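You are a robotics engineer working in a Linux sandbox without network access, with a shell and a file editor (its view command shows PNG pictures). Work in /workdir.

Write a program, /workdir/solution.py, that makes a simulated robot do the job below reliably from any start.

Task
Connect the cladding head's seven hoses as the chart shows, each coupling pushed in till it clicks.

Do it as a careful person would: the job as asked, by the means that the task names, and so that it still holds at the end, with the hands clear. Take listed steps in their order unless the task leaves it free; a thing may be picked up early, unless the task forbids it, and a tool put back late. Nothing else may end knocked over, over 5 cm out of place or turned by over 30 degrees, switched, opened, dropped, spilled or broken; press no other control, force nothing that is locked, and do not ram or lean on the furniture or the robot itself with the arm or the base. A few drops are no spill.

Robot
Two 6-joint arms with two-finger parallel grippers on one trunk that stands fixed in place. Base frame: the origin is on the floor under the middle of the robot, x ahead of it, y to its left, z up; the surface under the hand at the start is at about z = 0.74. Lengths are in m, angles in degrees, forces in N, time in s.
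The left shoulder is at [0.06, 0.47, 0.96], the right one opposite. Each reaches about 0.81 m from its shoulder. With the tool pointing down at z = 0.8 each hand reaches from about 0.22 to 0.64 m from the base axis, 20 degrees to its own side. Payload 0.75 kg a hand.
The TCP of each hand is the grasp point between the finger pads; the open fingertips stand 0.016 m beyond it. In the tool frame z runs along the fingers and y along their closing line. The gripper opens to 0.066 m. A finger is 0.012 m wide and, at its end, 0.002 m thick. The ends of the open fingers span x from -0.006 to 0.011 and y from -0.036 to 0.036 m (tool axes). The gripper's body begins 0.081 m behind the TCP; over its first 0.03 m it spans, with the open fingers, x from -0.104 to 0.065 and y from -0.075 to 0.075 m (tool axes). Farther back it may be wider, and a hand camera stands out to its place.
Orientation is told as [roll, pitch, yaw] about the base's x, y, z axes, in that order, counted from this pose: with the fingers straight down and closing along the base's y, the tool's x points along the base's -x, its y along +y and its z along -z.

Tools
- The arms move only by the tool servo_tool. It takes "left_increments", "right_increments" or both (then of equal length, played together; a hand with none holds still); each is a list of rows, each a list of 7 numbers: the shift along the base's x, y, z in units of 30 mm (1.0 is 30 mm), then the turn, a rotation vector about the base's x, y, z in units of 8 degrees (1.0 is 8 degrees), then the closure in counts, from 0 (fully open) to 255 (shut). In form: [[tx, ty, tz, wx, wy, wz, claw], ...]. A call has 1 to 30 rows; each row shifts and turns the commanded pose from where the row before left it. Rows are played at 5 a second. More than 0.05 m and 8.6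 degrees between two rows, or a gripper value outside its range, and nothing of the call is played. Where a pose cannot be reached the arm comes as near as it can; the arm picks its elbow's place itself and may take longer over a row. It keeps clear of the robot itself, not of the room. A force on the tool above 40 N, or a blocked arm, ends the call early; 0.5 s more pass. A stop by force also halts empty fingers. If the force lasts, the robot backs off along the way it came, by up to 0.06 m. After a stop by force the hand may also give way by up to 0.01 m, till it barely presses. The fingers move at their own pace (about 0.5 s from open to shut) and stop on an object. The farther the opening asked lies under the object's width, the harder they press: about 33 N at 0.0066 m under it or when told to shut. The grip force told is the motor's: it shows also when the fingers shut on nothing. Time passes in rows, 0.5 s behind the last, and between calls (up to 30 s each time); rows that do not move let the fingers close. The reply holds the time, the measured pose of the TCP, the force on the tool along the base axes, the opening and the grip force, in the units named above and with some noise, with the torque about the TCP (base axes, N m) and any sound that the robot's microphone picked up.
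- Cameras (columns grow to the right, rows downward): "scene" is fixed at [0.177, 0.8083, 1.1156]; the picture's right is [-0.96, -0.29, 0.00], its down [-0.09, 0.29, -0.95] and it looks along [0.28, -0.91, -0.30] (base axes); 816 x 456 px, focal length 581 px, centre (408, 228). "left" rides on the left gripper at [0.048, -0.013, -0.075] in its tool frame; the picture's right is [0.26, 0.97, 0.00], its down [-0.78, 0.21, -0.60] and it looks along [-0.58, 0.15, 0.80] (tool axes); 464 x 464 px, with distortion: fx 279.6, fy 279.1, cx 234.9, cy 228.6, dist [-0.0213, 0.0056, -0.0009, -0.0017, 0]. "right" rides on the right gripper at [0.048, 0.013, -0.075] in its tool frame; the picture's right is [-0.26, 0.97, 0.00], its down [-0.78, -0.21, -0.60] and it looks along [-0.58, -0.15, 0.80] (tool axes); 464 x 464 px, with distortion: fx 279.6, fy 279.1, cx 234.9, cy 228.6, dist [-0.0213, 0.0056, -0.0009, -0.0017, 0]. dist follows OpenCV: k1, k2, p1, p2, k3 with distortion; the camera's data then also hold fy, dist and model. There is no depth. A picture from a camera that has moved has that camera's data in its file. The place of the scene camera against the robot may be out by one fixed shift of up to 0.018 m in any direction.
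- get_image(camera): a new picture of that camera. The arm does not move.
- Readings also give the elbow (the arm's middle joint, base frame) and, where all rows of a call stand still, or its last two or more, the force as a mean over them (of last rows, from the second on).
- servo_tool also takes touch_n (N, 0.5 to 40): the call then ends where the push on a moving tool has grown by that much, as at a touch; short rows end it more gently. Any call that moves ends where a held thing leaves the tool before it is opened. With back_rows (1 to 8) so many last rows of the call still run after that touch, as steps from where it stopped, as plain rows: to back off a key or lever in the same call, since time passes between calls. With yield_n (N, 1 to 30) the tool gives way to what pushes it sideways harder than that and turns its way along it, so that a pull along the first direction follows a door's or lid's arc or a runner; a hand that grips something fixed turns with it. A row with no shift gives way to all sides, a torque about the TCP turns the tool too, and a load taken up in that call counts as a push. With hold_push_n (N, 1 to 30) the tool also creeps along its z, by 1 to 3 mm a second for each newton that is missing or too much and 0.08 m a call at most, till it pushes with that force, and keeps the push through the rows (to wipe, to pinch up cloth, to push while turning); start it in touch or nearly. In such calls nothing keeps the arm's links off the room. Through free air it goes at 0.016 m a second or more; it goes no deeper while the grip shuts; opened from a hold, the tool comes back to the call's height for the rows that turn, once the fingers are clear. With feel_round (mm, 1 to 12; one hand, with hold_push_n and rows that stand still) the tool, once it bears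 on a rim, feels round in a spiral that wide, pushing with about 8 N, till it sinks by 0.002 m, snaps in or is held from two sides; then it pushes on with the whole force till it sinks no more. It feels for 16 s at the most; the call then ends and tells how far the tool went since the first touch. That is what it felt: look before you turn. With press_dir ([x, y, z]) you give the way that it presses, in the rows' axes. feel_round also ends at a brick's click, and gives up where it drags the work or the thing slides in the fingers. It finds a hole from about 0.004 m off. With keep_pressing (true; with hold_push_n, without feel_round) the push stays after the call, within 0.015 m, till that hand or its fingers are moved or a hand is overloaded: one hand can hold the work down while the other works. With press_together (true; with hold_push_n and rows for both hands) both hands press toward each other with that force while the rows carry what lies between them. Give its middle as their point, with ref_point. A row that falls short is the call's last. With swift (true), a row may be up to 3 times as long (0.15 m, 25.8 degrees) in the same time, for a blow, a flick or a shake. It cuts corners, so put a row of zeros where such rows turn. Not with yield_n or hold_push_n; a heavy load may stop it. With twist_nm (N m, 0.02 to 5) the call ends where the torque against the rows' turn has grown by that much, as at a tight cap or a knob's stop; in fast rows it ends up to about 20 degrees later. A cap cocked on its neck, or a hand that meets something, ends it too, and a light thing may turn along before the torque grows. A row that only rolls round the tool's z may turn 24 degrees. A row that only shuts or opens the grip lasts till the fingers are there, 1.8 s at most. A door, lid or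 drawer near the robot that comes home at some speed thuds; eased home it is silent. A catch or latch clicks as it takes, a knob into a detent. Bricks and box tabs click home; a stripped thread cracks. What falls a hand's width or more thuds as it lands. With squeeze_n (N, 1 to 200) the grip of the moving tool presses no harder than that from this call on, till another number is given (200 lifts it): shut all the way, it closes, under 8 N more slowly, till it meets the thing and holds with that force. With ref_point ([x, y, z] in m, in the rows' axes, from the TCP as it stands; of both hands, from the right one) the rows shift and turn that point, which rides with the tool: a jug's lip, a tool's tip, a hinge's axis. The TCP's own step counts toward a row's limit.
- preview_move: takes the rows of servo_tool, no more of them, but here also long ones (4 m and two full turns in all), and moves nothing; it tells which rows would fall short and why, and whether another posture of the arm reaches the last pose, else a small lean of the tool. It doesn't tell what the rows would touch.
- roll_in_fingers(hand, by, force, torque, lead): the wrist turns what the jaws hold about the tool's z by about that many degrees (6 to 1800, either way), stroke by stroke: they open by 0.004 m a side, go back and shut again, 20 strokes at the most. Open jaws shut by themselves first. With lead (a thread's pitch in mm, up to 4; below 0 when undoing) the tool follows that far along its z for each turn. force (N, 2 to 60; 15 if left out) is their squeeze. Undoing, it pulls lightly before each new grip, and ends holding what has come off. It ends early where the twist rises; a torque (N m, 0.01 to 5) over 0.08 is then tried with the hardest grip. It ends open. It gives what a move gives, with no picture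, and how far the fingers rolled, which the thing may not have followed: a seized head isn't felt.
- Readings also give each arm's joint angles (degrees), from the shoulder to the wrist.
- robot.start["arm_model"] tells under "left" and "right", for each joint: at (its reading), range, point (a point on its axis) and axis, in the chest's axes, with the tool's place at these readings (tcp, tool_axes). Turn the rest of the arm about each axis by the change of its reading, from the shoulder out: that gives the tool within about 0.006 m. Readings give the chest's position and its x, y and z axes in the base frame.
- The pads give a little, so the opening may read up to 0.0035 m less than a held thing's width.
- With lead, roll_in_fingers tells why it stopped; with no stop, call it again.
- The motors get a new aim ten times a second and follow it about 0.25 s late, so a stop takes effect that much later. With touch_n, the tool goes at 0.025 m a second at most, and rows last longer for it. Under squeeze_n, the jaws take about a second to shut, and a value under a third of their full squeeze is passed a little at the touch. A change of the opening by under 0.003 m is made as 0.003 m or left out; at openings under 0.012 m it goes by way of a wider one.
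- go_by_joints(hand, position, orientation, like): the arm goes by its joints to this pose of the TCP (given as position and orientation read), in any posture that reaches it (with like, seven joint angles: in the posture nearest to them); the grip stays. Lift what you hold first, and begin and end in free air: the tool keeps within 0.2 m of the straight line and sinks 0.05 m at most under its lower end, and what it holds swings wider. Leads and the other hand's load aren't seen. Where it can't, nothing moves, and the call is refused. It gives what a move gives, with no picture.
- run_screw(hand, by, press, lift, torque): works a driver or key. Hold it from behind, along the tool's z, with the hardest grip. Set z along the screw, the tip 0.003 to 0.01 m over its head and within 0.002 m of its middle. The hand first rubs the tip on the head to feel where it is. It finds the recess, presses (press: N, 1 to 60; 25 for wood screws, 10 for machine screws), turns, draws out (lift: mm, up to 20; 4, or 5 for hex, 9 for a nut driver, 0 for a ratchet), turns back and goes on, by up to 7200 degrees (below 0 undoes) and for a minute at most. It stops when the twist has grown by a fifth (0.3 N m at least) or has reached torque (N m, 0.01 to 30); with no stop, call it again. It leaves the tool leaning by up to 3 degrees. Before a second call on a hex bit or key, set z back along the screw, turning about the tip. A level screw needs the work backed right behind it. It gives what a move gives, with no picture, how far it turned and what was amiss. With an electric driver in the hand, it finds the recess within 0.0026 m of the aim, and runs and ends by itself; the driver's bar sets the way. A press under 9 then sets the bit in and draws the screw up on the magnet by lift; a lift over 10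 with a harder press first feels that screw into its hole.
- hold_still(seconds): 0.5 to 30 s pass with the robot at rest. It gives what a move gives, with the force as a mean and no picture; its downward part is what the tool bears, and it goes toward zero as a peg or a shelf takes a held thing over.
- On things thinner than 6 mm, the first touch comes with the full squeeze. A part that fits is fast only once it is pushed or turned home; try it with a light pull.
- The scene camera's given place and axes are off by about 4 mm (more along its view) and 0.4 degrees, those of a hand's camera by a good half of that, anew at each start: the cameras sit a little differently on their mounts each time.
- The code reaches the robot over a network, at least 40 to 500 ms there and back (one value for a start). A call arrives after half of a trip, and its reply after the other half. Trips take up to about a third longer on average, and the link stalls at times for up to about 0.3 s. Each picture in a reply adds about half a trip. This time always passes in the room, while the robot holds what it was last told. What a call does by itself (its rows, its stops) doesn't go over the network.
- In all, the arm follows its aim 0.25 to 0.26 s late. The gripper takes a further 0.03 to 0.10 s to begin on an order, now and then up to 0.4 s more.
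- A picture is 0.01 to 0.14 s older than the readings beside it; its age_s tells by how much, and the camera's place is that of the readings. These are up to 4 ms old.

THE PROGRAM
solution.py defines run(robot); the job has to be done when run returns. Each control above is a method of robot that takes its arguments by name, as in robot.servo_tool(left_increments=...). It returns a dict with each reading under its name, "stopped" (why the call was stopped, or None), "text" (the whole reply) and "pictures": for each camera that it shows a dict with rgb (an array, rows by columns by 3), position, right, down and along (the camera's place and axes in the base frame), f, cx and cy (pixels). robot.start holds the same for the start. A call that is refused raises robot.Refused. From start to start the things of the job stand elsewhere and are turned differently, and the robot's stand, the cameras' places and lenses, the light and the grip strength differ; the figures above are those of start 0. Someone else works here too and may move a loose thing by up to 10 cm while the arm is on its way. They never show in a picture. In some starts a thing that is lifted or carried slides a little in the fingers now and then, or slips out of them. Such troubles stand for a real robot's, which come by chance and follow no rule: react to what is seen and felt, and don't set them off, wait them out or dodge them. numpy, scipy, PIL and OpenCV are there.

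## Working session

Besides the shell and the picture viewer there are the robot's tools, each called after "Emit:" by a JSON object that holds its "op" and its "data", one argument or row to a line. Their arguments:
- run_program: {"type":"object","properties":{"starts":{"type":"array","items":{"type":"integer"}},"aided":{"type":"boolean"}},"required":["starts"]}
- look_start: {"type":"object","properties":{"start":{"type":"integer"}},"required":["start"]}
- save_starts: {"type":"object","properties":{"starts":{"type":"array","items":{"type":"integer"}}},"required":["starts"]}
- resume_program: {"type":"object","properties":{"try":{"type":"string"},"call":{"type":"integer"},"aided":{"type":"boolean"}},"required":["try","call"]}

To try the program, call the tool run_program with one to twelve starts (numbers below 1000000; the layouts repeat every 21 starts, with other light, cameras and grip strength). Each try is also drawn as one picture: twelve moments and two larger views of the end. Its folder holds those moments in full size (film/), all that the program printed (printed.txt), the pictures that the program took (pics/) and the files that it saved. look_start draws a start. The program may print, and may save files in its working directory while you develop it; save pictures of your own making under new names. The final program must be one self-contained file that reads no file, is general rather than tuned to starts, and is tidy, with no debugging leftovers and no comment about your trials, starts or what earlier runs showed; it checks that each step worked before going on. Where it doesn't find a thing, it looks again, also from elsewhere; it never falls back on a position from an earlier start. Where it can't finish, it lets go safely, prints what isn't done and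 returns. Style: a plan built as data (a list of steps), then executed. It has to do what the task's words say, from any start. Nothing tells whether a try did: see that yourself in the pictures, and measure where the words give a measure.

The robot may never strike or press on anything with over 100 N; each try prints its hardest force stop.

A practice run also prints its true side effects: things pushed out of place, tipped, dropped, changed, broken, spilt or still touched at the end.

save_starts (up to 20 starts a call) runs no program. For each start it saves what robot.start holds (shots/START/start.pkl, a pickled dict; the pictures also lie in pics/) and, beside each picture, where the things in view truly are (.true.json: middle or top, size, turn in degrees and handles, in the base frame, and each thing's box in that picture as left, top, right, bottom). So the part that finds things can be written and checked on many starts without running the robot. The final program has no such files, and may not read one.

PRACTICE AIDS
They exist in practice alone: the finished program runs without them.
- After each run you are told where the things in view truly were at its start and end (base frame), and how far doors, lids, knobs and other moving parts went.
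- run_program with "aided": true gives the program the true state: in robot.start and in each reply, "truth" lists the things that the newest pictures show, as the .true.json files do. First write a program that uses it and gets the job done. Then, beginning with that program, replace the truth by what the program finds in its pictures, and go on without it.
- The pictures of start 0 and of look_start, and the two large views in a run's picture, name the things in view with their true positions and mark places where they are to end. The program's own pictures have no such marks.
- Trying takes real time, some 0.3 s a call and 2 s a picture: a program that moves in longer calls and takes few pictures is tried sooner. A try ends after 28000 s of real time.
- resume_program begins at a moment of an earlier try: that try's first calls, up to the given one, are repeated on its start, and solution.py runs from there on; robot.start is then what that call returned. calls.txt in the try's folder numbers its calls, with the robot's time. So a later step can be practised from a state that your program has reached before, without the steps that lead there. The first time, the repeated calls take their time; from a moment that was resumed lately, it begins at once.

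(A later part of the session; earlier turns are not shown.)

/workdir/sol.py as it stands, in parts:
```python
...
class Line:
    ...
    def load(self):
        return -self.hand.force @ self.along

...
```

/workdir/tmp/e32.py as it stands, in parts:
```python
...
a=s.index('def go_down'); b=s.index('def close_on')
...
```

Emit:
{"op": "run_program", "data": {
  "starts": [1050,1051,1052,1053,1054,1055,1056,1057,1058,1059,1060,1061],
  "aided": false
}}

```text
start 1050: the program ran to its end; ended at 1437 s after 1189 calls; force stops 1, the hardest at 40 N; side effects: none; picture: runs/031_start1050/film.png
truly, at the start (base frame, m): white hose middle [0.355, 0.31, 0.744]; white hose coupling middle [0.48, 0.326, 0.747], turned -95.0 degrees; white hose coupling middle [0.475, 0.272, 0.747], turned -95.0 degrees; white hose middle [0.382, 0.116, 0.748]; white hose coupling middle [0.43, 0.228, 0.747], turned -33.0 degrees; white hose coupling middle [0.443, 0.222, 0.747], turned -21.0 degrees; white hose middle [0.331, 0.006, 0.744]; white hose coupling middle [0.45, -0.034, 0.747], turned -121.0 degrees; white hose coupling middle [0.423, -0.081, 0.747], turned -121.0 degrees; white hose middle [0.352, -0.303, 0.744]; white hose coupling middle [0.462, -0.249, 0.747], turned -70.0 degrees; white hose coupling middle [0.48, -0.299, 0.747], turned -70.0 degrees; blue hose middle [0.29, -0.142, 0.744]; blue hose coupling middle [0.415, -0.136, 0.747], turned -100.0 degrees; blue hose coupling middle [0.406, -0.189, 0.747], turned -100.0 degrees; red hose middle [0.274, -0.379, 0.744]
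truly, at the end (base frame, m): white hose middle [0.428, 0.147, 0.76]; white hose coupling middle [0.533, 0.27, 0.778], turned -89.0 degrees; white hose coupling middle [0.533, 0.027, 0.778], turned -92.0 degrees; white hose middle [0.417, 0.073, 0.765]; white hose coupling middle [0.533, -0.012, 0.778], turned 88.0 degrees; white hose middle [0.436, 0.091, 0.761]; white hose coupling middle [0.533, 0.232, 0.778], turned -89.0 degrees; white hose coupling middle [0.532, -0.05, 0.778], turned -92.0 degrees; white hose middle [0.423, 0.126, 0.769]; white hose coupling middle [0.533, 0.064, 0.778], turned -91.0 degrees; white hose coupling middle [0.532, 0.194, 0.778], turned -89.0 degrees; blue hose middle [0.416, -0.172, 0.763]; blue hose coupling middle [0.533, -0.088, 0.778], turned -88.0 degrees; blue hose coupling middle [0.533, -0.256, 0.778], turned -91.0 degrees; red hose middle [0.416, -0.209, 0.763]; red hose coupling middle [0.533, -0.126, 0.778], turned -89.0 degrees
All seven hoses are connected.

start 1051: the program ran to its end; ended at 1686 s after 1260 calls; force stops 0; side effects: none; picture: runs/031_start1051/film.png
truly, at the start (base frame, m): white hose middle [0.296, 0.316, 0.745]; white hose coupling middle [0.386, 0.388, 0.749], turned 138.0 degrees; white hose coupling middle [0.414, 0.352, 0.747], turned 102.0 degrees; white hose middle [0.375, 0.238, 0.744]; white hose coupling middle [0.501, 0.238, 0.747], turned -101.0 degrees; white hose coupling middle [0.489, 0.185, 0.747], turned -103.0 degrees; white hose middle [0.297, 0.02, 0.744]; white hose coupling middle [0.42, 0.049, 0.747], turned -89.0 degrees; white hose coupling middle [0.421, -0.005, 0.747], turned -89.0 degrees; white hose middle [0.317, -0.174,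 0.744]; white hose coupling middle [0.437, -0.21, 0.747], turned -119.0 degrees; white hose coupling middle [0.411, -0.257, 0.747], turned -119.0 degrees; blue hose middle [0.365, -0.069, 0.744]; blue hose coupling middle [0.489, -0.046, 0.747], turned -92.0 degrees; blue hose coupling middle [0.487, -0.1, 0.747], turned -92.0 degrees; red hose middle [0.39, -0.306, 0.744]
truly, at the end (base frame, m): white hose middle [0.417, 0.122, 0.763]; white hose coupling middle [0.533, 0.038, 0.778], turned 89.0 degrees; white hose coupling middle [0.533, 0.206, 0.778], turned 92.0 degrees; white hose middle [0.436, 0.14, 0.761]; white hose coupling middle [0.533, 0.282, 0.778], turned -89.0 degrees; white hose coupling middle [0.532, 0.001, 0.778], turned -93.0 degrees; white hose middle [0.427, 0.199, 0.76]; white hose coupling middle [0.533, 0.32, 0.778], turned -88.0 degrees; white hose coupling middle [0.532, 0.077, 0.778], turned -92.0 degrees; white hose middle [0.414, 0.181, 0.762]; white hose coupling middle [0.533, 0.244, 0.778], turned -89.0 degrees; white hose coupling middle [0.533, 0.114, 0.778], turned -90.0 degrees; blue hose middle [0.416, -0.121, 0.762]; blue hose coupling middle [0.533, -0.038, 0.778], turned -89.0 degrees; blue hose coupling middle [0.533, -0.206, 0.778], turned -91.0 degrees; red hose middle [0.417, -0.165, 0.762]
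All seven hoses are connected.

start 1052: the program ran to its end; ended at 1029 s after 945 calls; force stops 0; side effects: none; picture: runs/031_start1052/film.png
truly, at the start (base frame, m): white hose middle [0.32, 0.403, 0.744]; white hose coupling middle [0.416, 0.485, 0.747], turned -62.0 degrees; white hose coupling middle [0.441, 0.437, 0.747], turned -62.0 degrees; white hose middle [0.285, 0.325, 0.746]; white hose coupling middle [0.399, 0.353, 0.749], turned 114.0 degrees; white hose coupling middle [0.408, 0.323, 0.747], turned 82.0 degrees; white hose middle [0.386, 0.06, 0.744]; white hose coupling middle [0.502, 0.109, 0.747], turned -78.0 degrees; white hose coupling middle [0.513, 0.056, 0.747], turned -81.0 degrees; white hose middle [0.384, -0.172, 0.744]; white hose coupling middle [0.474, -0.084, 0.747], turned -58.0 degrees; white hose coupling middle [0.503, -0.13, 0.747], turned -58.0 degrees; blue hose middle [0.309, -0.026, 0.744]; blue hose coupling middle [0.427, 0.006, 0.747], turned -88.0 degrees; blue hose coupling middle [0.434, -0.024, 0.747], turned -78.0 degrees; red hose middle [0.429, -0.313, 0.744]
truly, at the end (base frame, m): white hose middle [0.427, 0.297, 0.761]; white hose coupling middle [0.533, 0.42, 0.778], turned -88.0 degrees; white hose coupling middle [0.533, 0.177, 0.778], turned -92.0 degrees; white hose middle [0.417, 0.223, 0.764]; white hose coupling middle [0.533, 0.138, 0.778], turned 90.0 degrees; white hose coupling middle [0.533, 0.306, 0.778], turned 91.0 degrees; white hose middle [0.437, 0.241, 0.76]; white hose coupling middle [0.533, 0.382, 0.778], turned -88.0 degrees; white hose coupling middle [0.533, 0.101, 0.778], turned -92.0 degrees; white hose middle [0.419, 0.284, 0.774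]; white hose coupling middle [0.533, 0.214, 0.778], turned -91.0 degrees; white hose coupling middle [0.533, 0.344, 0.778], turned 78.0 degrees; blue hose middle [0.417, -0.023, 0.761]; blue hose coupling middle [0.533, 0.062, 0.778], turned -90.0 degrees; blue hose coupling middle [0.533, -0.105, 0.778], turned -91.0 degrees; red hose middle [0.416, -0.061, 0.765]
All seven hoses are connected.

start 1053: the program ran to its end; ended at 1916 s after 1847 calls; force stops 0; side effects: none; picture: runs/031_start1053/film.png
truly, at the start (base frame, m): white hose middle [0.372, 0.37, 0.744]; white hose coupling middle [0.468, 0.445, 0.747], turned -57.0 degrees; white hose coupling middle [0.497, 0.399, 0.747], turned -57.0 degrees; white hose middle [0.325, 0.282, 0.745]; white hose coupling middle [0.424, 0.359, 0.747], turned -62.0 degrees; white hose coupling middle [0.429, 0.339, 0.747], turned -46.0 degrees; white hose middle [0.307, 0.074, 0.744]; white hose coupling middle [0.425, 0.112, 0.747], turned -82.0 degrees; white hose coupling middle [0.426, 0.097, 0.747], turned -68.0 degrees; white hose middle [0.361, -0.063, 0.744]; white hose coupling middle [0.488, -0.084, 0.747], turned -117.0 degrees; white hose coupling middle [0.463, -0.132, 0.747], turned -118.0 degrees; blue hose middle [0.282, -0.033, 0.749]; blue hose coupling middle [0.4, -0.008, 0.747], turned 111.0 degrees; blue hose coupling middle [0.4, -0.035, 0.747], turned 79.0 degrees; red hose middle [0.278, -0.239, 0.744]
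truly, at the end (base frame, m): white hose middle [0.429, 0.305, 0.761]; white hose coupling middle [0.533, 0.42, 0.778], turned -88.0 degrees; white hose coupling middle [0.532, 0.176, 0.778], turned -91.0 degrees; white hose middle [0.437, 0.241, 0.761]; white hose coupling middle [0.533, 0.1, 0.778], turned 88.0 degrees; white hose coupling middle [0.533, 0.381, 0.778], turned 92.0 degrees; white hose middle [0.413, 0.277, 0.764]; white hose coupling middle [0.533, 0.344, 0.778], turned -89.0 degrees; white hose coupling middle [0.533, 0.214, 0.778], turned -89.0 degrees; white hose middle [0.417, 0.217, 0.762]; white hose coupling middle [0.533, 0.306, 0.778], turned -89.0 degrees; white hose coupling middle [0.533, 0.138, 0.778], turned -92.0 degrees; blue hose middle [0.417, -0.022, 0.764]; blue hose coupling middle [0.533, -0.106, 0.778], turned 89.0 degrees; blue hose coupling middle [0.533, 0.062, 0.778], turned 91.0 degrees; red hose middle [0.416, -0.059, 0.764]
All seven hoses are connected.

start 1054: the program ran to its end; ended at 1125 s after 999 calls; force stops 0; side effects: none; picture: runs/031_start1054/film.png
truly, at the start (base frame, m): white hose middle [0.289, 0.357, 0.744]; white hose coupling middle [0.415, 0.352, 0.747], turned -105.0 degrees; white hose coupling middle [0.401, 0.299, 0.747], turned -105.0 degrees; white hose middle [0.384, 0.165, 0.744]; white hose coupling middle [0.491, 0.232, 0.747], turned -70.0 degrees; white hose coupling middle [0.509, 0.181, 0.747], turned -70.0 degrees; white hose middle [0.339, -0.072, 0.748]; white hose coupling middle [0.464, -0.051, 0.747], turned 106.0 degrees; white hose coupling middle [0.453, -0.074, 0.749], turned 75.0 degrees; white hose middle [0.294, -0.164, 0.744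]; white hose coupling middle [0.418, -0.18, 0.747], turned -110.0 degrees; white hose coupling middle [0.4, -0.231, 0.747], turned -110.0 degrees; blue hose middle [0.384, -0.161, 0.745]; blue hose coupling middle [0.506, -0.133, 0.747], turned -93.0 degrees; blue hose coupling middle [0.503, -0.187, 0.747], turned -93.0 degrees; red hose middle [0.371, -0.42, 0.744]
truly, at the end (base frame, m): white hose middle [0.428, 0.198, 0.761]; white hose coupling middle [0.532, 0.076, 0.778], turned -91.0 degrees; white hose middle [0.437, 0.141, 0.76]; white hose coupling middle [0.533, 0.282, 0.778], turned -88.0 degrees; white hose coupling middle [0.533, 0.0, 0.778], turned -92.0 degrees; white hose middle [0.417, 0.122, 0.763]; white hose coupling middle [0.533, 0.038, 0.778], turned 89.0 degrees; white hose coupling middle [0.533, 0.206, 0.778], turned 91.0 degrees; white hose middle [0.413, 0.177, 0.763]; white hose coupling middle [0.531, 0.244, 0.778], turned -89.0 degrees; white hose coupling middle [0.533, 0.114, 0.778], turned -89.0 degrees; blue hose middle [0.417, -0.126, 0.763]; blue hose coupling middle [0.533, -0.038, 0.778], turned -89.0 degrees; blue hose coupling middle [0.533, -0.206, 0.778], turned -91.0 degrees; red hose middle [0.416, -0.16, 0.764]; red hose coupling middle [0.532, -0.076, 0.778], turned -89.0 degrees
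All seven hoses are connected.

start 1055: the program ran to its end; ended at 1031 s after 943 calls; force stops 0; side effects: none; picture: runs/031_start1055/film.png
truly, at the start (base frame, m): white hose middle [0.388, 0.263, 0.744]; white hose coupling middle [0.512, 0.288, 0.747], turned -91.0 degrees; white hose coupling middle [0.511, 0.234, 0.747], turned -91.0 degrees; white hose middle [0.387, 0.147, 0.744]; white hose coupling middle [0.513, 0.154, 0.747], turned -99.0 degrees; white hose coupling middle [0.504, 0.101, 0.747], turned -99.0 degrees; white hose middle [0.369, -0.139, 0.749]; white hose coupling middle [0.472, -0.064, 0.747], turned -65.0 degrees; white hose coupling middle [0.491, -0.113, 0.747], turned -65.0 degrees; white hose middle [0.278, -0.345, 0.745]; white hose coupling middle [0.389, -0.285, 0.747], turned -72.0 degrees; white hose coupling middle [0.397, -0.319, 0.747], turned -65.0 degrees; blue hose middle [0.387, -0.152, 0.744]; blue hose coupling middle [0.507, -0.191, 0.747], turned -120.0 degrees; blue hose coupling middle [0.48, -0.238, 0.747], turned -120.0 degrees; red hose middle [0.319, -0.411, 0.746]
truly, at the end (base frame, m): white hose middle [0.417, 0.024, 0.761]; white hose coupling middle [0.533, 0.106, 0.778], turned -89.0 degrees; white hose coupling middle [0.533, -0.062, 0.778], turned -91.0 degrees; white hose middle [0.428, 0.097, 0.76]; white hose coupling middle [0.532, -0.024, 0.778], turned -92.0 degrees; white hose middle [0.437, 0.04, 0.76]; white hose coupling middle [0.533, -0.1, 0.778], turned -92.0 degrees; white hose middle [0.414, 0.078, 0.771]; white hose coupling middle [0.533, 0.014, 0.778], turned 99.0 degrees; blue hose middle [0.416, -0.221, 0.763]; blue hose coupling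 middle [0.533, -0.138, 0.778], turned -89.0 degrees; blue hose coupling middle [0.533, -0.306, 0.778], turned -91.0 degrees; red hose middle [0.416, -0.26, 0.764]; red hose coupling middle [0.533, -0.176, 0.778], turned -88.0 degrees; red hose coupling middle [0.533, -0.344, 0.778], turned -90.0 degrees; green hose middle [0.417, -0.298, 0.761]
All seven hoses are connected.

start 1056: the program ran to its end; ended at 1363 s after 998 calls; force stops 0; side effects: none; picture: runs/031_start1056/film.png
truly, at the start (base frame, m): white hose middle [0.272, 0.175, 0.746]; white hose coupling middle [0.385, 0.228, 0.747], turned -78.0 degrees; white hose coupling middle [0.4, 0.173, 0.747], turned -80.0 degrees; white hose middle [0.339, 0.214, 0.744]; white hose coupling middle [0.463, 0.235, 0.747], turned -93.0 degrees; white hose coupling middle [0.46, 0.183, 0.747], turned -93.0 degrees; white hose middle [0.34, -0.073, 0.744]; white hose coupling middle [0.461, -0.038, 0.747], turned -86.0 degrees; white hose coupling middle [0.464, -0.092, 0.747], turned -86.0 degrees; white hose middle [0.3, -0.272, 0.744]; white hose coupling middle [0.418, -0.23, 0.747], turned -83.0 degrees; white hose coupling middle [0.425, -0.283, 0.747], turned -83.0 degrees; blue hose middle [0.389, -0.169, 0.744]; blue hose coupling middle [0.515, -0.167, 0.747], turned -102.0 degrees; blue hose coupling middle [0.504, -0.22, 0.747], turned -101.0 degrees; red hose middle [0.316, -0.348, 0.744]
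truly, at the end (base frame, m): white hose middle [0.428, 0.148, 0.763]; white hose coupling middle [0.533, 0.026, 0.778], turned 88.0 degrees; white hose coupling middle [0.533, 0.27, 0.778], turned 91.0 degrees; white hose middle [0.437, 0.091, 0.76]; white hose coupling middle [0.533, 0.232, 0.778], turned -88.0 degrees; white hose coupling middle [0.533, -0.05, 0.778], turned -92.0 degrees; white hose middle [0.416, 0.073, 0.761]; white hose coupling middle [0.532, 0.156, 0.778], turned -90.0 degrees; white hose coupling middle [0.533, -0.012, 0.778], turned -90.0 degrees; white hose middle [0.413, 0.129, 0.765]; white hose coupling middle [0.533, 0.194, 0.778], turned -89.0 degrees; white hose coupling middle [0.533, 0.064, 0.778], turned -91.0 degrees; blue hose middle [0.417, -0.171, 0.762]; blue hose coupling middle [0.533, -0.088, 0.778], turned -89.0 degrees; blue hose coupling middle [0.533, -0.256, 0.778], turned -91.0 degrees; red hose middle [0.416, -0.21, 0.763]
All seven hoses are connected.

start 1057: the program ran to its end; ended at 1095 s after 970 calls; force stops 0; side effects: none; picture: runs/031_start1057/film.png
truly, at the start (base frame, m): white hose middle [0.422, 0.346, 0.744]; white hose middle [0.264, 0.073, 0.744]; white hose coupling middle [0.39, 0.061, 0.747], turned -108.0 degrees; white hose coupling middle [0.373, 0.009, 0.747], turned -108.0 degrees; white hose middle [0.362, -0.121, 0.745]; white hose coupling middle [0.476, -0.086, 0.747], turned -89.0 degrees; white hose coupling middle [0.491, -0.13, 0.747], turned -83.0 degrees; white hose middle [0.359, -0.358, 0.744]; white hose coupling middle [0.465, -0.297, 0.747], turned -66.0 degrees; white hose coupling middle [0.486, -0.347, 0.747], turned -66.0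 degrees; blue hose middle [0.302, -0.203, 0.744]; blue hose coupling middle [0.419, -0.156, 0.747], turned -81.0 degrees; blue hose coupling middle [0.428, -0.21, 0.747], turned -81.0 degrees; red hose middle [0.319, -0.468, 0.744]; red hose coupling middle [0.408, -0.38, 0.747], turned -58.0 degrees; red hose coupling middle [0.437, -0.425, 0.747], turned -58.0 degrees
truly, at the end (base frame, m): white hose middle [0.428, 0.097, 0.76]; white hose coupling middle [0.533, 0.22, 0.778], turned -89.0 degrees; white hose coupling middle [0.533, -0.024, 0.778], turned -91.0 degrees; white hose middle [0.416, 0.022, 0.761]; white hose coupling middle [0.533, 0.106, 0.778], turned -89.0 degrees; white hose coupling middle [0.533, -0.062, 0.778], turned -91.0 degrees; white hose middle [0.437, 0.041, 0.76]; white hose coupling middle [0.533, 0.182, 0.778], turned -89.0 degrees; white hose coupling middle [0.533, -0.1, 0.778], turned -92.0 degrees; white hose middle [0.426, 0.087, 0.767]; white hose coupling middle [0.532, 0.015, 0.778], turned -91.0 degrees; white hose coupling middle [0.533, 0.144, 0.778], turned -89.0 degrees; blue hose middle [0.416, -0.222, 0.762]; blue hose coupling middle [0.533, -0.138, 0.778], turned -89.0 degrees; blue hose coupling middle [0.533, -0.306, 0.778], turned -91.0 degrees; red hose middle [0.416, -0.26, 0.764]
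All seven hoses are connected.

start 1058: the program ran to its end; ended at 1167 s after 961 calls; force stops 0; side effects: none; picture: runs/031_start1058/film.png
truly, at the start (base frame, m): white hose middle [0.284, 0.338, 0.744]; white hose coupling middle [0.406, 0.366, 0.747], turned -90.0 degrees; white hose coupling middle [0.407, 0.312, 0.747], turned -90.0 degrees; white hose middle [0.361, 0.187, 0.744]; white hose coupling middle [0.479, 0.231, 0.747], turned -82.0 degrees; white hose coupling middle [0.487, 0.178, 0.747], turned -82.0 degrees; white hose middle [0.398, 0.076, 0.744]; white hose coupling middle [0.52, 0.043, 0.747], turned -117.0 degrees; white hose coupling middle [0.495, -0.005, 0.747], turned -117.0 degrees; white hose middle [0.315, -0.215, 0.745]; white hose coupling middle [0.444, -0.201, 0.747], turned -96.0 degrees; white hose coupling middle [0.428, -0.267, 0.747], turned -99.0 degrees; blue hose middle [0.352, -0.026, 0.744]; blue hose coupling middle [0.474, -0.059, 0.747], turned -118.0 degrees; blue hose coupling middle [0.449, -0.107, 0.747], turned -117.0 degrees; red hose middle [0.395, -0.233, 0.747]
truly, at the end (base frame, m): white hose middle [0.417, 0.12, 0.762]; white hose coupling middle [0.533, 0.206, 0.778], turned -89.0 degrees; white hose coupling middle [0.533, 0.038, 0.778], turned -91.0 degrees; white hose middle [0.437, 0.141, 0.76]; white hose coupling middle [0.533, 0.282, 0.778], turned -88.0 degrees; white hose coupling middle [0.533, 0.001, 0.778], turned -92.0 degrees; white hose middle [0.428, 0.198, 0.76]; white hose coupling middle [0.533, 0.32, 0.778], turned -89.0 degrees; white hose coupling middle [0.533, 0.076, 0.778], turned -91.0 degrees; white hose middle [0.413, 0.179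, 0.763]; white hose coupling middle [0.533, 0.244, 0.778], turned -89.0 degrees; white hose coupling middle [0.533, 0.114, 0.778], turned -89.0 degrees; blue hose middle [0.417, -0.121, 0.761]; blue hose coupling middle [0.533, -0.038, 0.778], turned -90.0 degrees; blue hose coupling middle [0.533, -0.205, 0.778], turned -91.0 degrees; red hose middle [0.416, -0.159, 0.764]
All seven hoses are connected.

start 1059: the program ran to its end; ended at 1202 s after 1126 calls; force stops 0; side effects: none; picture: runs/031_start1059/film.png
truly, at the start (base frame, m): white hose middle [0.304, 0.385, 0.744]; white hose coupling middle [0.427, 0.408, 0.747], turned -92.0 degrees; white hose coupling middle [0.426, 0.354, 0.747], turned -92.0 degrees; white hose middle [0.309, 0.271, 0.744]; white hose coupling middle [0.424, 0.321, 0.747], turned -79.0 degrees; white hose coupling middle [0.435, 0.268, 0.747], turned -79.0 degrees; white hose middle [0.325, 0.009, 0.744]; white hose coupling middle [0.441, 0.057, 0.747], turned -80.0 degrees; white hose coupling middle [0.45, 0.004, 0.747], turned -80.0 degrees; white hose middle [0.325, -0.107, 0.744]; white hose coupling middle [0.449, -0.126, 0.747], turned -111.0 degrees; white hose coupling middle [0.43, -0.176, 0.747], turned -111.0 degrees; blue hose middle [0.398, 0.008, 0.75]; blue hose coupling middle [0.52, -0.016, 0.747], turned -115.0 degrees; blue hose coupling middle [0.497, -0.065, 0.747], turned -115.0 degrees; red hose middle [0.349, -0.227, 0.744]
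truly, at the end (base frame, m): white hose middle [0.428, 0.249, 0.76]; white hose coupling middle [0.533, 0.37, 0.778], turned -88.0 degrees; white hose coupling middle [0.533, 0.126, 0.778], turned -91.0 degrees; white hose middle [0.437, 0.19, 0.76]; white hose coupling middle [0.533, 0.332, 0.778], turned -89.0 degrees; white hose coupling middle [0.532, 0.05, 0.778], turned -92.0 degrees; white hose middle [0.417, 0.172, 0.761]; white hose coupling middle [0.533, 0.256, 0.778], turned -89.0 degrees; white hose coupling middle [0.533, 0.088, 0.778], turned -91.0 degrees; white hose middle [0.414, 0.231, 0.763]; white hose coupling middle [0.533, 0.294, 0.778], turned -90.0 degrees; white hose coupling middle [0.533, 0.164, 0.778], turned -90.0 degrees; blue hose middle [0.416, -0.072, 0.766]; blue hose coupling middle [0.532, 0.012, 0.778], turned -90.0 degrees; blue hose coupling middle [0.533, -0.156, 0.778], turned -91.0 degrees; red hose middle [0.416, -0.109, 0.767]
All seven hoses are connected.

start 1060: the program ran to its end; ended at 1067 s after 1009 calls; force stops 0; side effects: none; picture: runs/031_start1060/film.png
truly, at the start (base frame, m): white hose middle [0.356, 0.267, 0.744]; white hose coupling middle [0.48, 0.243, 0.747], turned -113.0 degrees; white hose coupling middle [0.458, 0.193, 0.747], turned -113.0 degrees; white hose middle [0.271, 0.171, 0.744]; white hose coupling middle [0.394, 0.145, 0.747], turned -115.0 degrees; white hose coupling middle [0.372, 0.095, 0.747], turned -115.0 degrees; white hose middle [0.349, -0.113, 0.744]; white hose coupling middle [0.464, -0.064, 0.747], turned -80.0 degrees; white hose coupling middle [0.474, -0.117, 0.747], turned -80.0 degrees; white hose middle [0.325, -0.382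, 0.744]; white hose coupling middle [0.417, -0.295, 0.747], turned -61.0 degrees; white hose coupling middle [0.445, -0.341, 0.747], turned -57.0 degrees; blue hose middle [0.371, -0.273, 0.744]; blue hose coupling middle [0.469, -0.195, 0.747], turned -64.0 degrees; blue hose coupling middle [0.493, -0.243, 0.747], turned -64.0 degrees; red hose middle [0.3, -0.469, 0.745]
truly, at the end (base frame, m): white hose middle [0.427, 0.092, 0.761]; white hose coupling middle [0.533, 0.22, 0.778], turned -89.0 degrees; white hose coupling middle [0.533, -0.024, 0.778], turned -92.0 degrees; white hose middle [0.416, 0.023, 0.762]; white hose coupling middle [0.532, 0.106, 0.778], turned -88.0 degrees; white hose coupling middle [0.532, -0.062, 0.778], turned -91.0 degrees; white hose middle [0.436, 0.04, 0.76]; white hose coupling middle [0.533, 0.181, 0.778], turned -88.0 degrees; white hose coupling middle [0.533, -0.1, 0.778], turned -92.0 degrees; white hose middle [0.414, 0.076, 0.764]; white hose coupling middle [0.533, 0.014, 0.778], turned 91.0 degrees; white hose coupling middle [0.533, 0.144, 0.778], turned 90.0 degrees; blue hose middle [0.417, -0.222, 0.761]; blue hose coupling middle [0.533, -0.138, 0.778], turned -89.0 degrees; blue hose coupling middle [0.533, -0.306, 0.778], turned -90.0 degrees; red hose middle [0.416, -0.26, 0.766]
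All seven hoses are connected.

start 1061: the program ran to its end; ended at 1357 s after 998 calls; force stops 0; side effects: none; picture: runs/031_start1061/film.png
truly, at the start (base frame, m): white hose middle [0.321, 0.272, 0.746]; white hose coupling middle [0.411, 0.363, 0.747], turned -55.0 degrees; white hose coupling middle [0.433, 0.32, 0.747], turned -53.0 degrees; white hose middle [0.334, 0.205, 0.745]; white hose coupling middle [0.453, 0.245, 0.747], turned -83.0 degrees; white hose coupling middle [0.459, 0.195, 0.747], turned -83.0 degrees; white hose middle [0.404, -0.057, 0.75]; white hose coupling middle [0.497, 0.027, 0.747], turned -64.0 degrees; white hose coupling middle [0.52, -0.022, 0.747], turned -64.0 degrees; white hose middle [0.366, -0.165, 0.744]; white hose coupling middle [0.49, -0.185, 0.747], turned -111.0 degrees; white hose coupling middle [0.47, -0.235, 0.747], turned -111.0 degrees; blue hose middle [0.305, -0.028, 0.744]; blue hose coupling middle [0.427, -0.058, 0.747], turned -116.0 degrees; blue hose coupling middle [0.403, -0.106, 0.747], turned -116.0 degrees; red hose middle [0.386, -0.349, 0.744]
truly, at the end (base frame, m): white hose middle [0.428, 0.199, 0.763]; white hose coupling middle [0.533, 0.077, 0.778], turned 88.0 degrees; white hose coupling middle [0.533, 0.32, 0.778], turned 91.0 degrees; white hose middle [0.437, 0.141, 0.76]; white hose coupling middle [0.533, 0.282, 0.778], turned -88.0 degrees; white hose coupling middle [0.533, 0.001, 0.778], turned -92.0 degrees; white hose middle [0.429, 0.178, 0.771]; white hose coupling middle [0.533, 0.114, 0.778], turned -89.0 degrees; white hose coupling middle [0.533, 0.244, 0.778], turned -89.0 degrees; white hose middle [0.417, 0.124,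 0.76]; white hose coupling middle [0.533, 0.206, 0.778], turned -88.0 degrees; white hose coupling middle [0.533, 0.038, 0.778], turned -90.0 degrees; blue hose middle [0.416, -0.121, 0.762]; blue hose coupling middle [0.533, -0.038, 0.778], turned -89.0 degrees; blue hose coupling middle [0.533, -0.205, 0.778], turned -91.0 degrees; red hose middle [0.416, -0.158, 0.764]
All seven hoses are connected.
```

```bash
cd /workdir && cat t_end.py; python3 t_end.py 031; ls runs/031_start1054 runs/031_start1054/film; ls runs/031_start1054/pics | tail -20; tail -5 runs/031_start1054/calls.txt; cat runs/031_start1054/printed.txt
```

```text
import sys,glob,cv2,numpy as np
ims=[]
for d in sum([sorted(glob.glob(f'/workdir/runs/{a}*')) for a in sys.argv[1:]],[]):
    f=sorted(glob.glob(d+'/film/*.png'))[-1]; im=cv2.imread(f); print(f,im.shape)
    im=cv2.resize(im,None,fx=470/im.shape[1],fy=470/im.shape[1],interpolation=cv2.INTER_AREA); cv2.putText(im,d.split('/')[-1],(3,14),0,0.5,(0,255,255),1); ims.append(im)
ims+=[ims[0]*0]*(-len(ims)%3)
cv2.imwrite('tmp/a.png',np.vstack([np.hstack(ims[i:i+3]) for i in range(0,len(ims),3)]))
/workdir/runs/031_start1050/film/11_1437s.png (400, 640, 3)
/workdir/runs/031_start1051/film/11_1686s.png (400, 640, 3)
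/workdir/runs/031_start1052/film/11_1029s.png (400, 640, 3)
/workdir/runs/031_start1053/film/11_1916s.png (400, 640, 3)
/workdir/runs/031_start1054/film/11_1125s.png (400, 640, 3)
/workdir/runs/031_start1055/film/11_1031s.png (400, 640, 3)
/workdir/runs/031_start1056/film/11_1363s.png (400, 640, 3)
/workdir/runs/031_start1057/film/11_1095s.png (400, 640, 3)
/workdir/runs/031_start1058/film/11_1167s.png (400, 640, 3)
/workdir/runs/031_start1059/film/11_1202s.png (400, 640, 3)
/workdir/runs/031_start1060/film/11_1067s.png (400, 640, 3)
/workdir/runs/031_start1061/film/11_1357s.png (400, 640, 3)
runs/031_start1054:
calls.txt
film
film.png
pics
printed.txt
solution.py

runs/031_start1054/film:
00_0s.png
01_37s.png
02_87s.png
03_125s.png
04_177s.png
05_273s.png
06_376s.png
07_579s.png
08_680s.png
09_794s.png
10_980s.png
11_1125s.png
959_right.json
959_right.png
975_right.json
975_right.png
977_right.json
977_right.png
979_right.json
979_right.png
980_left.json
980_left.png
982_left.json
982_left.png
984_left.json
984_left.png
987_right.json
987_right.png
989_right.json
989_right.png
996_right.json
996_right.png
995 1121.6 s servo_tool
996 1121.7 s get_image
997 1122.7 s servo_tool
998 1122.8 s get_image
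999 1125.2 s servo_tool
All seven hoses are connected.
```

View /workdir/tmp/a.png

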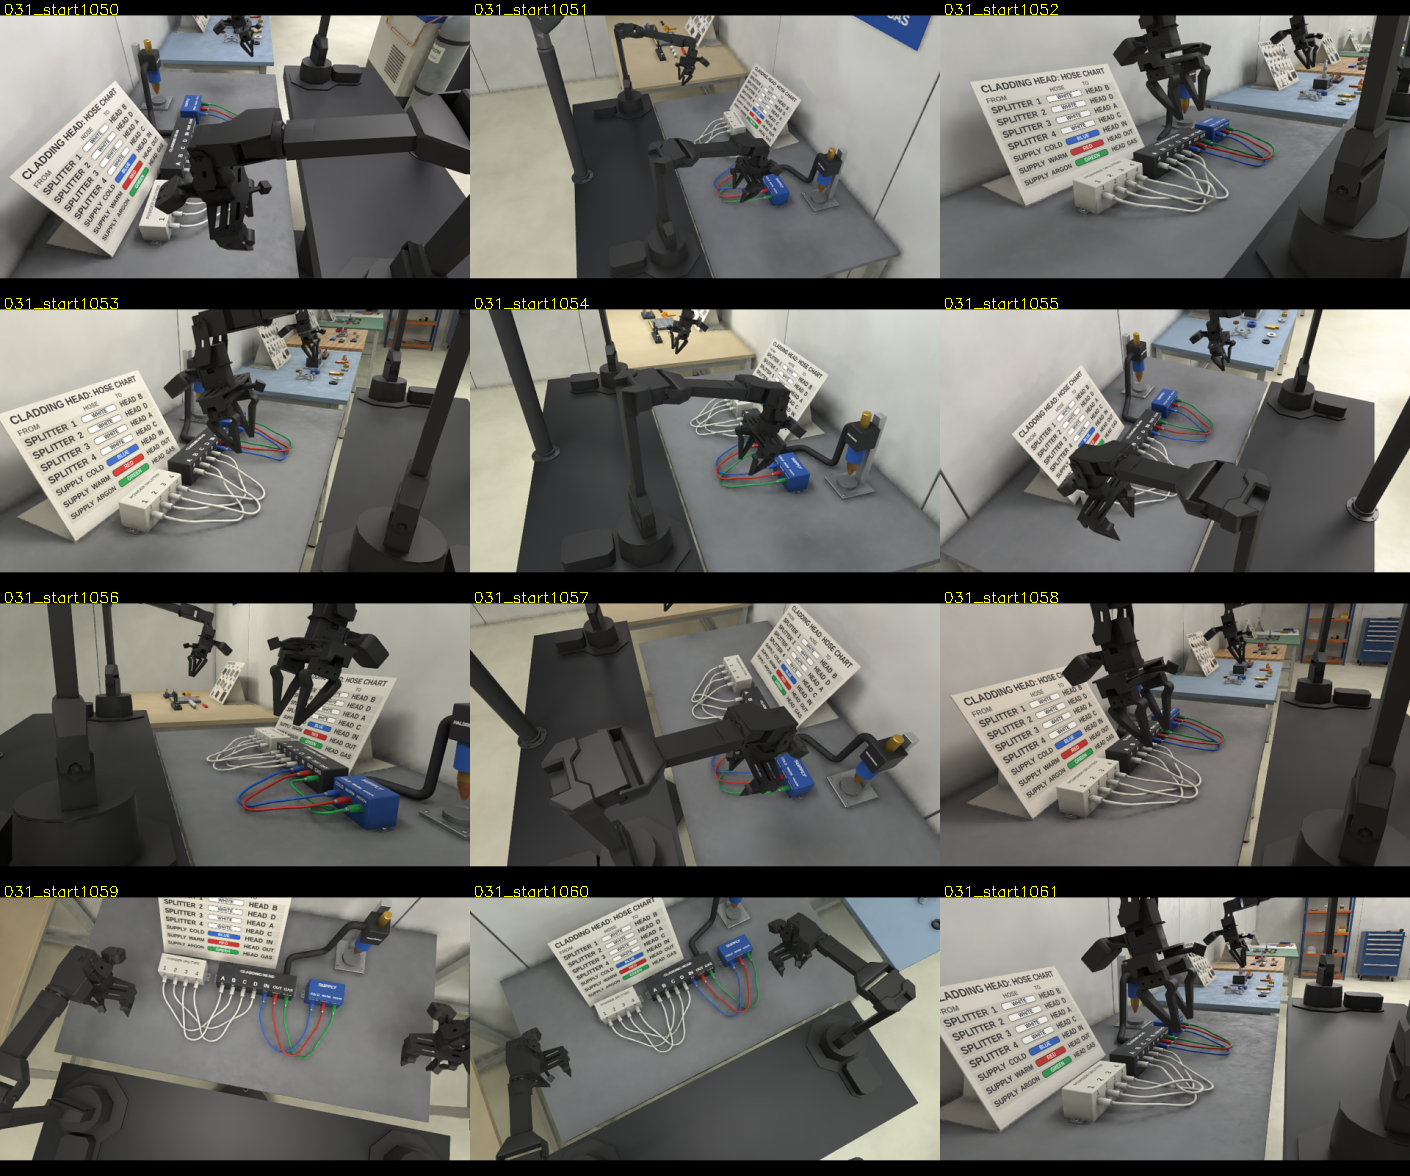

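View /workdir/runs/031_start1054/film.png

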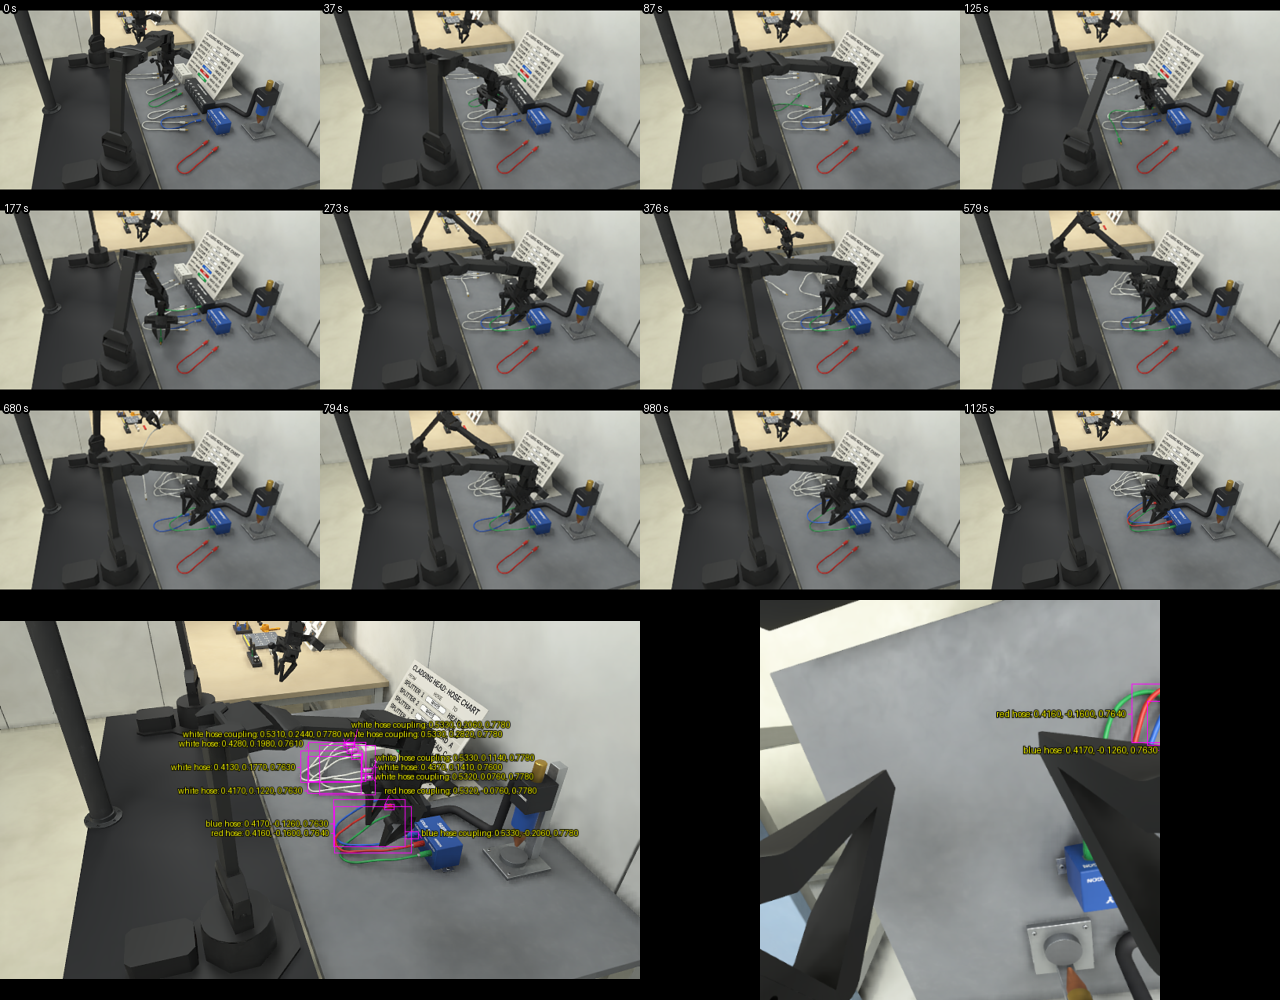

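```bash
cd /workdir && ls runs/031_start1054/pics | sed 's/\..*//' | sort -un | tail -22 | tr '\n' ' '; python3 - <<'E'
import cv2,numpy as np,glob,re
fs=sorted(glob.glob('/workdir/runs/031_start1054/pics/*_left.png'),key=lambda f:int(re.findall(r'(\d+)_left',f)[0]))
print([f.split('/')[-1] for f in fs[-14:]])
ims=[]
for f in fs[-9:]:
    im=cv2.imread(f); cv2.putText(im,f.split('/')[-1],(3,14),0,0.5,(0,255,255),1); ims.append(im)
cv2.imwrite('tmp/a.png',np.vstack([np.hstack(ims[i:i+3]) for i in range(0,9,3)]))
E
cat resume.py
```

```text
982_left 984_left 987_right 989_right 996_right 1002_right 1005_right 1015_right 1031_left 1033_left 1035_left 1037_left 1039_left 1041_left 1043_left 1045_left 1048_right 1050_right 1052_right 1054_right 1056_right 1058_right ['923_left.png', '925_left.png', '927_left.png', '980_left.png', '982_left.png', '984_left.png', '1031_left.png', '1033_left.png', '1035_left.png', '1037_left.png', '1039_left.png', '1041_left.png', '1043_left.png', '1045_left.png']
# dev: rebuilds a Cell at a call of an earlier run
import glob, re
def resumed(robot, run, call):
    d = sorted(glob.glob(f'/workdir/runs/{run}'))[0]; C = pickle.load(open(d + '/cal.pkl', 'rb'))
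    now = robot.start; robot.start = C['start']; cell = Cell(robot); CALLS[0] = call
    for h in HANDS: cell.models[h].errors = C['errors'][h]; cell.hands[h].open_free = C['free'][h].astype(np.float32)
    cell.row = C['row']; cell.along = heading(cell.row[2]); cell.ports = dict(zip(PORT_NAMES, port_places(cell.row))); cell.letters = C['letters']
    with open(d + '/log.pkl', 'rb') as f:
        while True:
            n, name, kw, rep = pickle.load(f)
            if name == 'servo_tool':
                k = cell.hands['left' if 'left_increments' in kw else 'right']
                for row in kw[f'{k.name}_increments']:
                    k.aim = k.aim[0] + 0.03 * np.array(row[:3]), turn(np.radians(8 * np.array(row[3:6]))) @ k.aim[1]
                    k.opening = OPEN * (1 - row[6] / 255)
                    if row[6] == 0: k.opening = OPEN
                k.take_readings(rep); cell.heard.clear()
                if k.stopped or 'feel_round' in kw: k.aim = k.told
            if n >= call: break
    plan = make_plan(cell)
    for line in open(d + '/notes.txt'):
        if not line.startswith('[') or int(line.split()[0][1:]) > call: continue
        m = re.search(r'PLUGGED (\w+)', line)
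        if m:
            hose = next(h for h in cell.hoses if m[1] in h.ports); cell.plugged[m[1]] = cell.seated(m[1], hose.colour); cell.clicked.add(m[1])
        m = re.search(r'FIRST \w+ (\w+) \w+ side (\S+)', line)
        if m:
            hose = next(h for h in cell.hoses if m[1] in h.ports); hose.side = int(m[2]); hose.free_end = landing(cell.ports[m[1]][1], hose.side)
    pickle.dump(C, open('cal.pkl', 'wb'))
    return cell, plan
def run(robot):
    cell, plan = resumed(Spy(robot), RUN, CALL)
    first = next(i for i, s in enumerate(plan) if not s.done()) // 4 * 4
    print([s.title for s in execute(cell, plan[first:first + 4 * HOSES] + plan[-1:])]); cell.survey(); note('END')
```

View /workdir/tmp/a.png

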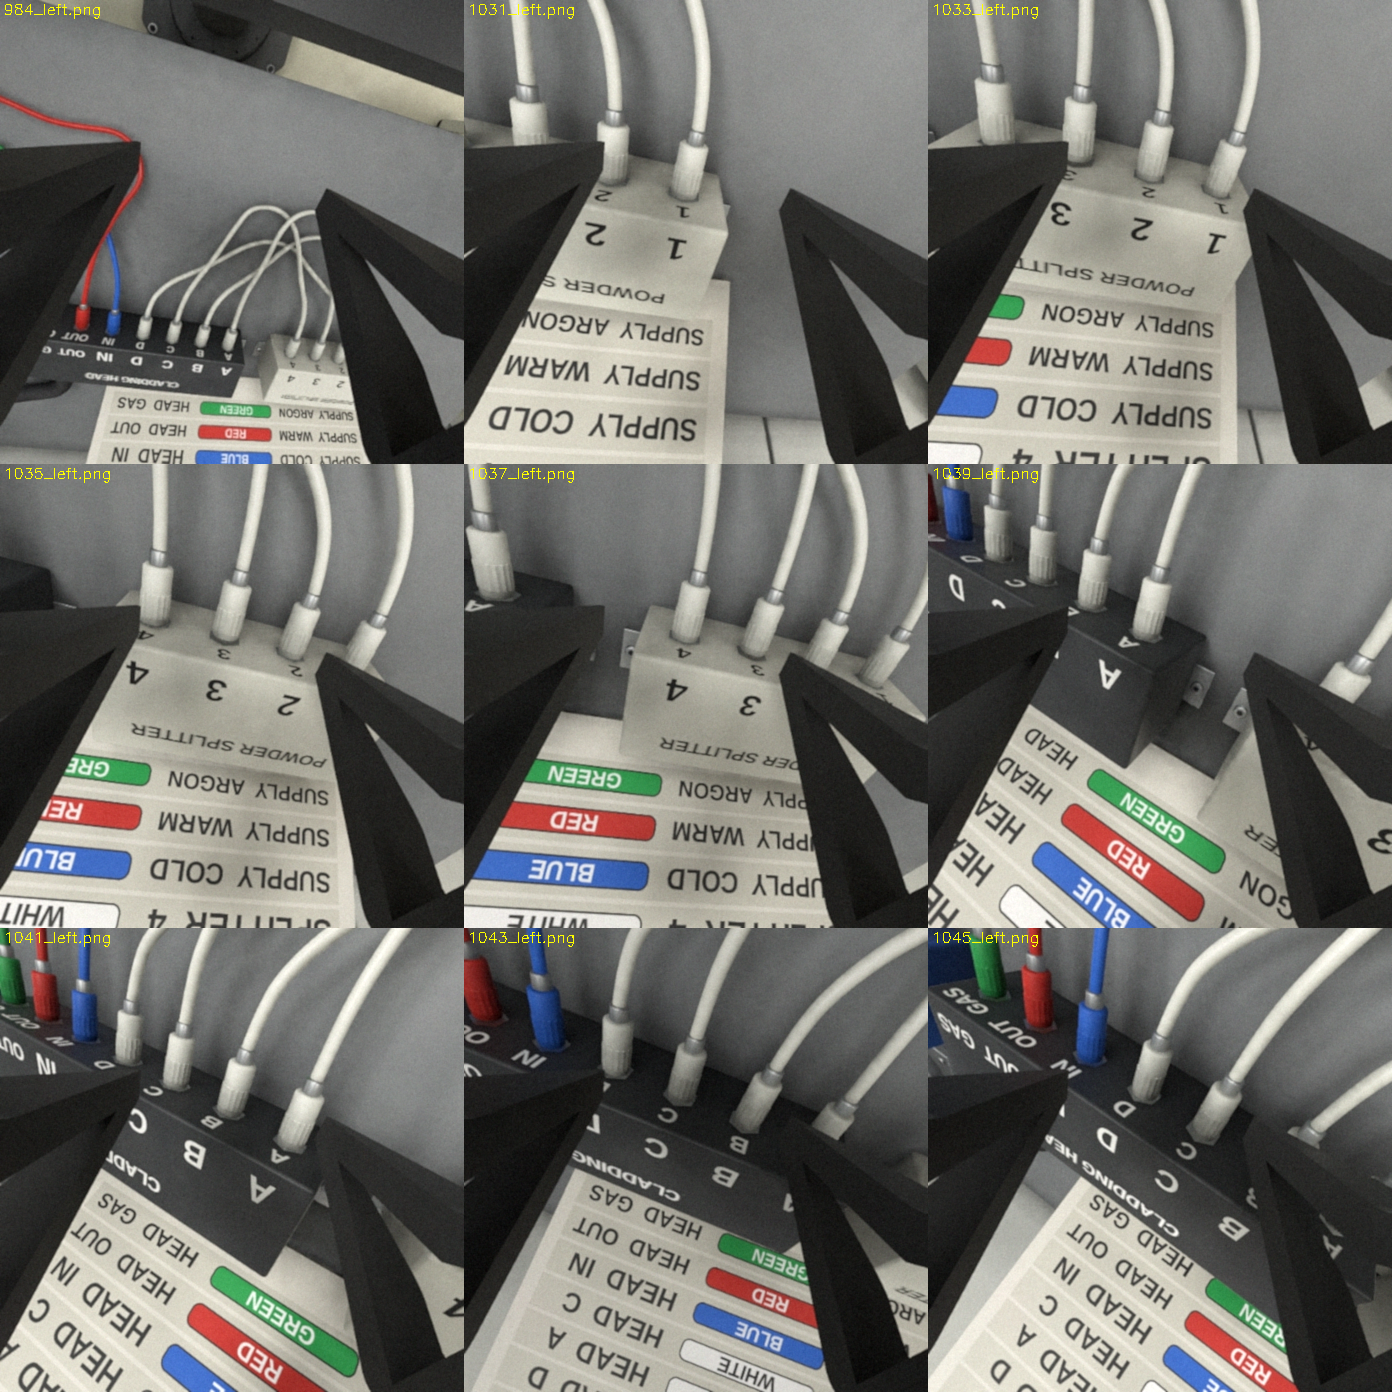

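```bash
cd /workdir && cat devhook.py; cat t_p.py | head -40; grep -n "HOME_DEPTH" parts/*.py | head
```

```text
# ---- development logging (not part of the final program)
import pickle, time, os
np.set_printoptions(precision=4, suppress=True, linewidth=200)
T0 = time.time(); CALLS = [0]; TRUTH = [None]; CLOCK = [0]
def note(*a):
    with open('notes.txt', 'a') as f: print(f'[{CALLS[0]} {CLOCK[0]:.0f}s {time.time()-T0:.0f}r]', *a, file=f)
class Spy:
    def __init__(s, robot): s.robot = robot; s.start = robot.start; s.Refused = robot.Refused
    def __getattr__(s, name):
        def call(**kw):
            r = getattr(s.robot, name)(**kw); CALLS[0] += 1
            if 'clock' in r: CLOCK[0] = r['clock']
            with open('log.pkl', 'ab') as f: pickle.dump((CALLS[0], name, kw, {k: x for k, x in r.items() if k not in ('pictures', 'truth')}), f)
            if r.get('truth'): TRUTH[0] = r['truth']
            extra = [l for l in r['text'].split('\n') if not l.startswith(('left', 'right', 'chest', 'clock', 'taken', 'stops so far'))]
            if extra or r.get('stopped'): note('   >>', r.get('stopped'), extra)
            return r
        return call
_look = Hand.look
def look(self, *a, **k):
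    v = _look(self, *a, **k); os.makedirs('v', exist_ok=True); v.n = CALLS[0]
    d = {k: x for k, x in v.__dict__.items() if k not in ('grey', 'free', 'rgb', 'paints', 'shares')}
    d.update(png=cv2.imencode('.png', v.rgb[..., ::-1])[1], truth=TRUTH[0], width=self.width, opening=self.opening)
    pickle.dump(d, open(f'v/{CALLS[0]:04d}.pkl', 'wb')); return v
Hand.look = look
def keep(cell):
    pickle.dump(dict(errors={h: m.errors for h, m in cell.models.items()}, row=cell.row, letters=cell.letters,
                     free={h: k.open_free.astype(np.uint8) for h, k in cell.hands.items()}, start={k: v for k, v in cell.hands['left'].robot.start.items()}), open('cal.pkl', 'wb'))
from dv import *
import time,sol
sol.NOTES=True
class R_: pass
def cell_of(r):
    C=cal(r); rb=R_(); rb.start=C['start']; c=Cell(rb)
    for h in HANDS: c.models[h].errors=C['errors'][h]; c.hands[h].open_free=C['free'][h].astype(np.float32)
    c.row=C['row']; c.along=heading(c.row[2]); c.ports=dict(zip(PORT_NAMES,port_places(c.row))); return c
parts/p45_bench.py:7:HOME_DEPTH = 0.013
parts/p60_cell.py:133:    def seated(self, port, colour, depth=HOME_DEPTH):
parts/p60_cell.py:162:                     for depth in (0.004, 0.0085, HOME_DEPTH)), key=lambda found: found.score)
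```

```bash
cd /workdir && cat > tmp/seat.py <<'E'
import glob,pickle,re,numpy as np,collections
H=collections.Counter(); odd=[]
for d in sorted(glob.glob('/workdir/runs/029_*')+glob.glob('/workdir/runs/030_*')+glob.glob('/workdir/runs/028_*')):
    hist=collections.defaultdict(list)
    for f in sorted(glob.glob(d+'/v/*.pkl')):
        t=pickle.load(open(f,'rb'))['truth']
        if not t: continue
        if not H and not hist: 
            pass
        for o in t:
            if 'coupling' in o['name']:
                m=o.get('middle')
                if m and abs(m[2]-0.7778)<0.0012 and m[0]>0.522:
                    hist[round(m[1]/0.002)*0.002].append((int(f[-8:-4]),m[0]))
    # merge by port
    ports=collections.defaultdict(list); keys=[]
    for k in sorted(hist):
        if not keys or k-keys[-1]>0.01: keys.append(k)
        ports[keys[-1]]+=hist[k]
    for k,h in ports.items():
        h.sort(); x=h[-1][1]; H[round(x,4)]+=1
        if x<0.5321: odd.append((d[-14:],round(k,3),[(n,x) for i,(n,x) in enumerate(h) if i==0 or abs(x-h[i-1][1])>0.00015]))
print(sorted(H.items()))
for o in odd: print(o)
E
python3 tmp/seat.py
```

```text
[]
```

```bash
cd /workdir && python3 - <<'E'
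import pickle,glob
f=sorted(glob.glob('/workdir/runs/030_start229/v/*.pkl'))[-3]
t=pickle.load(open(f,'rb'))['truth']; print(type(t)); print(str(t)[:1200])
E
```

```text
<class 'list'>
[{'name': 'white hose', 'centre': [0.436, 0.241, 0.761], 'corners': [[0.462, 0.362, 0.77], [0.462, 0.119, 0.77], [0.507, 0.101, 0.777], [0.507, 0.381, 0.777]], 'top_z': 0.777}, {'name': 'white hose coupling', 'centre': [0.533, 0.381, 0.778], 'size': [0.014, 0.014, 0.042], 'yaw': -88.0, 'tilt': 91, 'foot_top_z': [0.769, 0.786]}, {'name': 'white hose coupling', 'centre': [0.533, 0.1, 0.778], 'size': [0.014, 0.014, 0.042], 'yaw': -92.0, 'tilt': 91, 'foot_top_z': [0.77, 0.786]}, {'name': 'white hose', 'centre': [0.417, 0.223, 0.763], 'corners': [[0.353, 0.252, 0.751], [0.355, 0.195, 0.748], [0.507, 0.138, 0.777], [0.507, 0.306, 0.778]], 'top_z': 0.778}, {'name': 'white hose coupling', 'centre': [0.533, 0.306, 0.778], 'size': [0.014, 0.014, 0.042], 'yaw': -89.0, 'tilt': 90, 'foot_top_z': [0.77, 0.786]}, {'name': 'white hose coupling', 'centre': [0.533, 0.138, 0.778], 'size': [0.014, 0.014, 0.042], 'yaw': -90.0, 'tilt': 91, 'foot_top_z': [0.769, 0.786]}, {'name': 'white hose', 'centre': [0.427, 0.3, 0.763], 'corners': [[0.378, 0.349, 0.757], [0.392, 0.258, 0.754], [0.507, 0.177, 0.777], [0.506, 0.419, 0.777]], 'top_z': 0.777}, {'name': 'white hose coupling', 'centre': [0.532, 0.419, 0.77
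```

```bash
cd /workdir && sed -i "s/o.get('middle')/o.get('centre')/; s/x<0.5321/x<0.5315/; s/>0.00015/>0.0005/" tmp/seat.py && python3 tmp/seat.py
```

```text
[(0.531, 1), (0.532, 50), (0.533, 319)]
('s/030_start217', -0.1, [(202, 0.528), (217, 0.531)])
```

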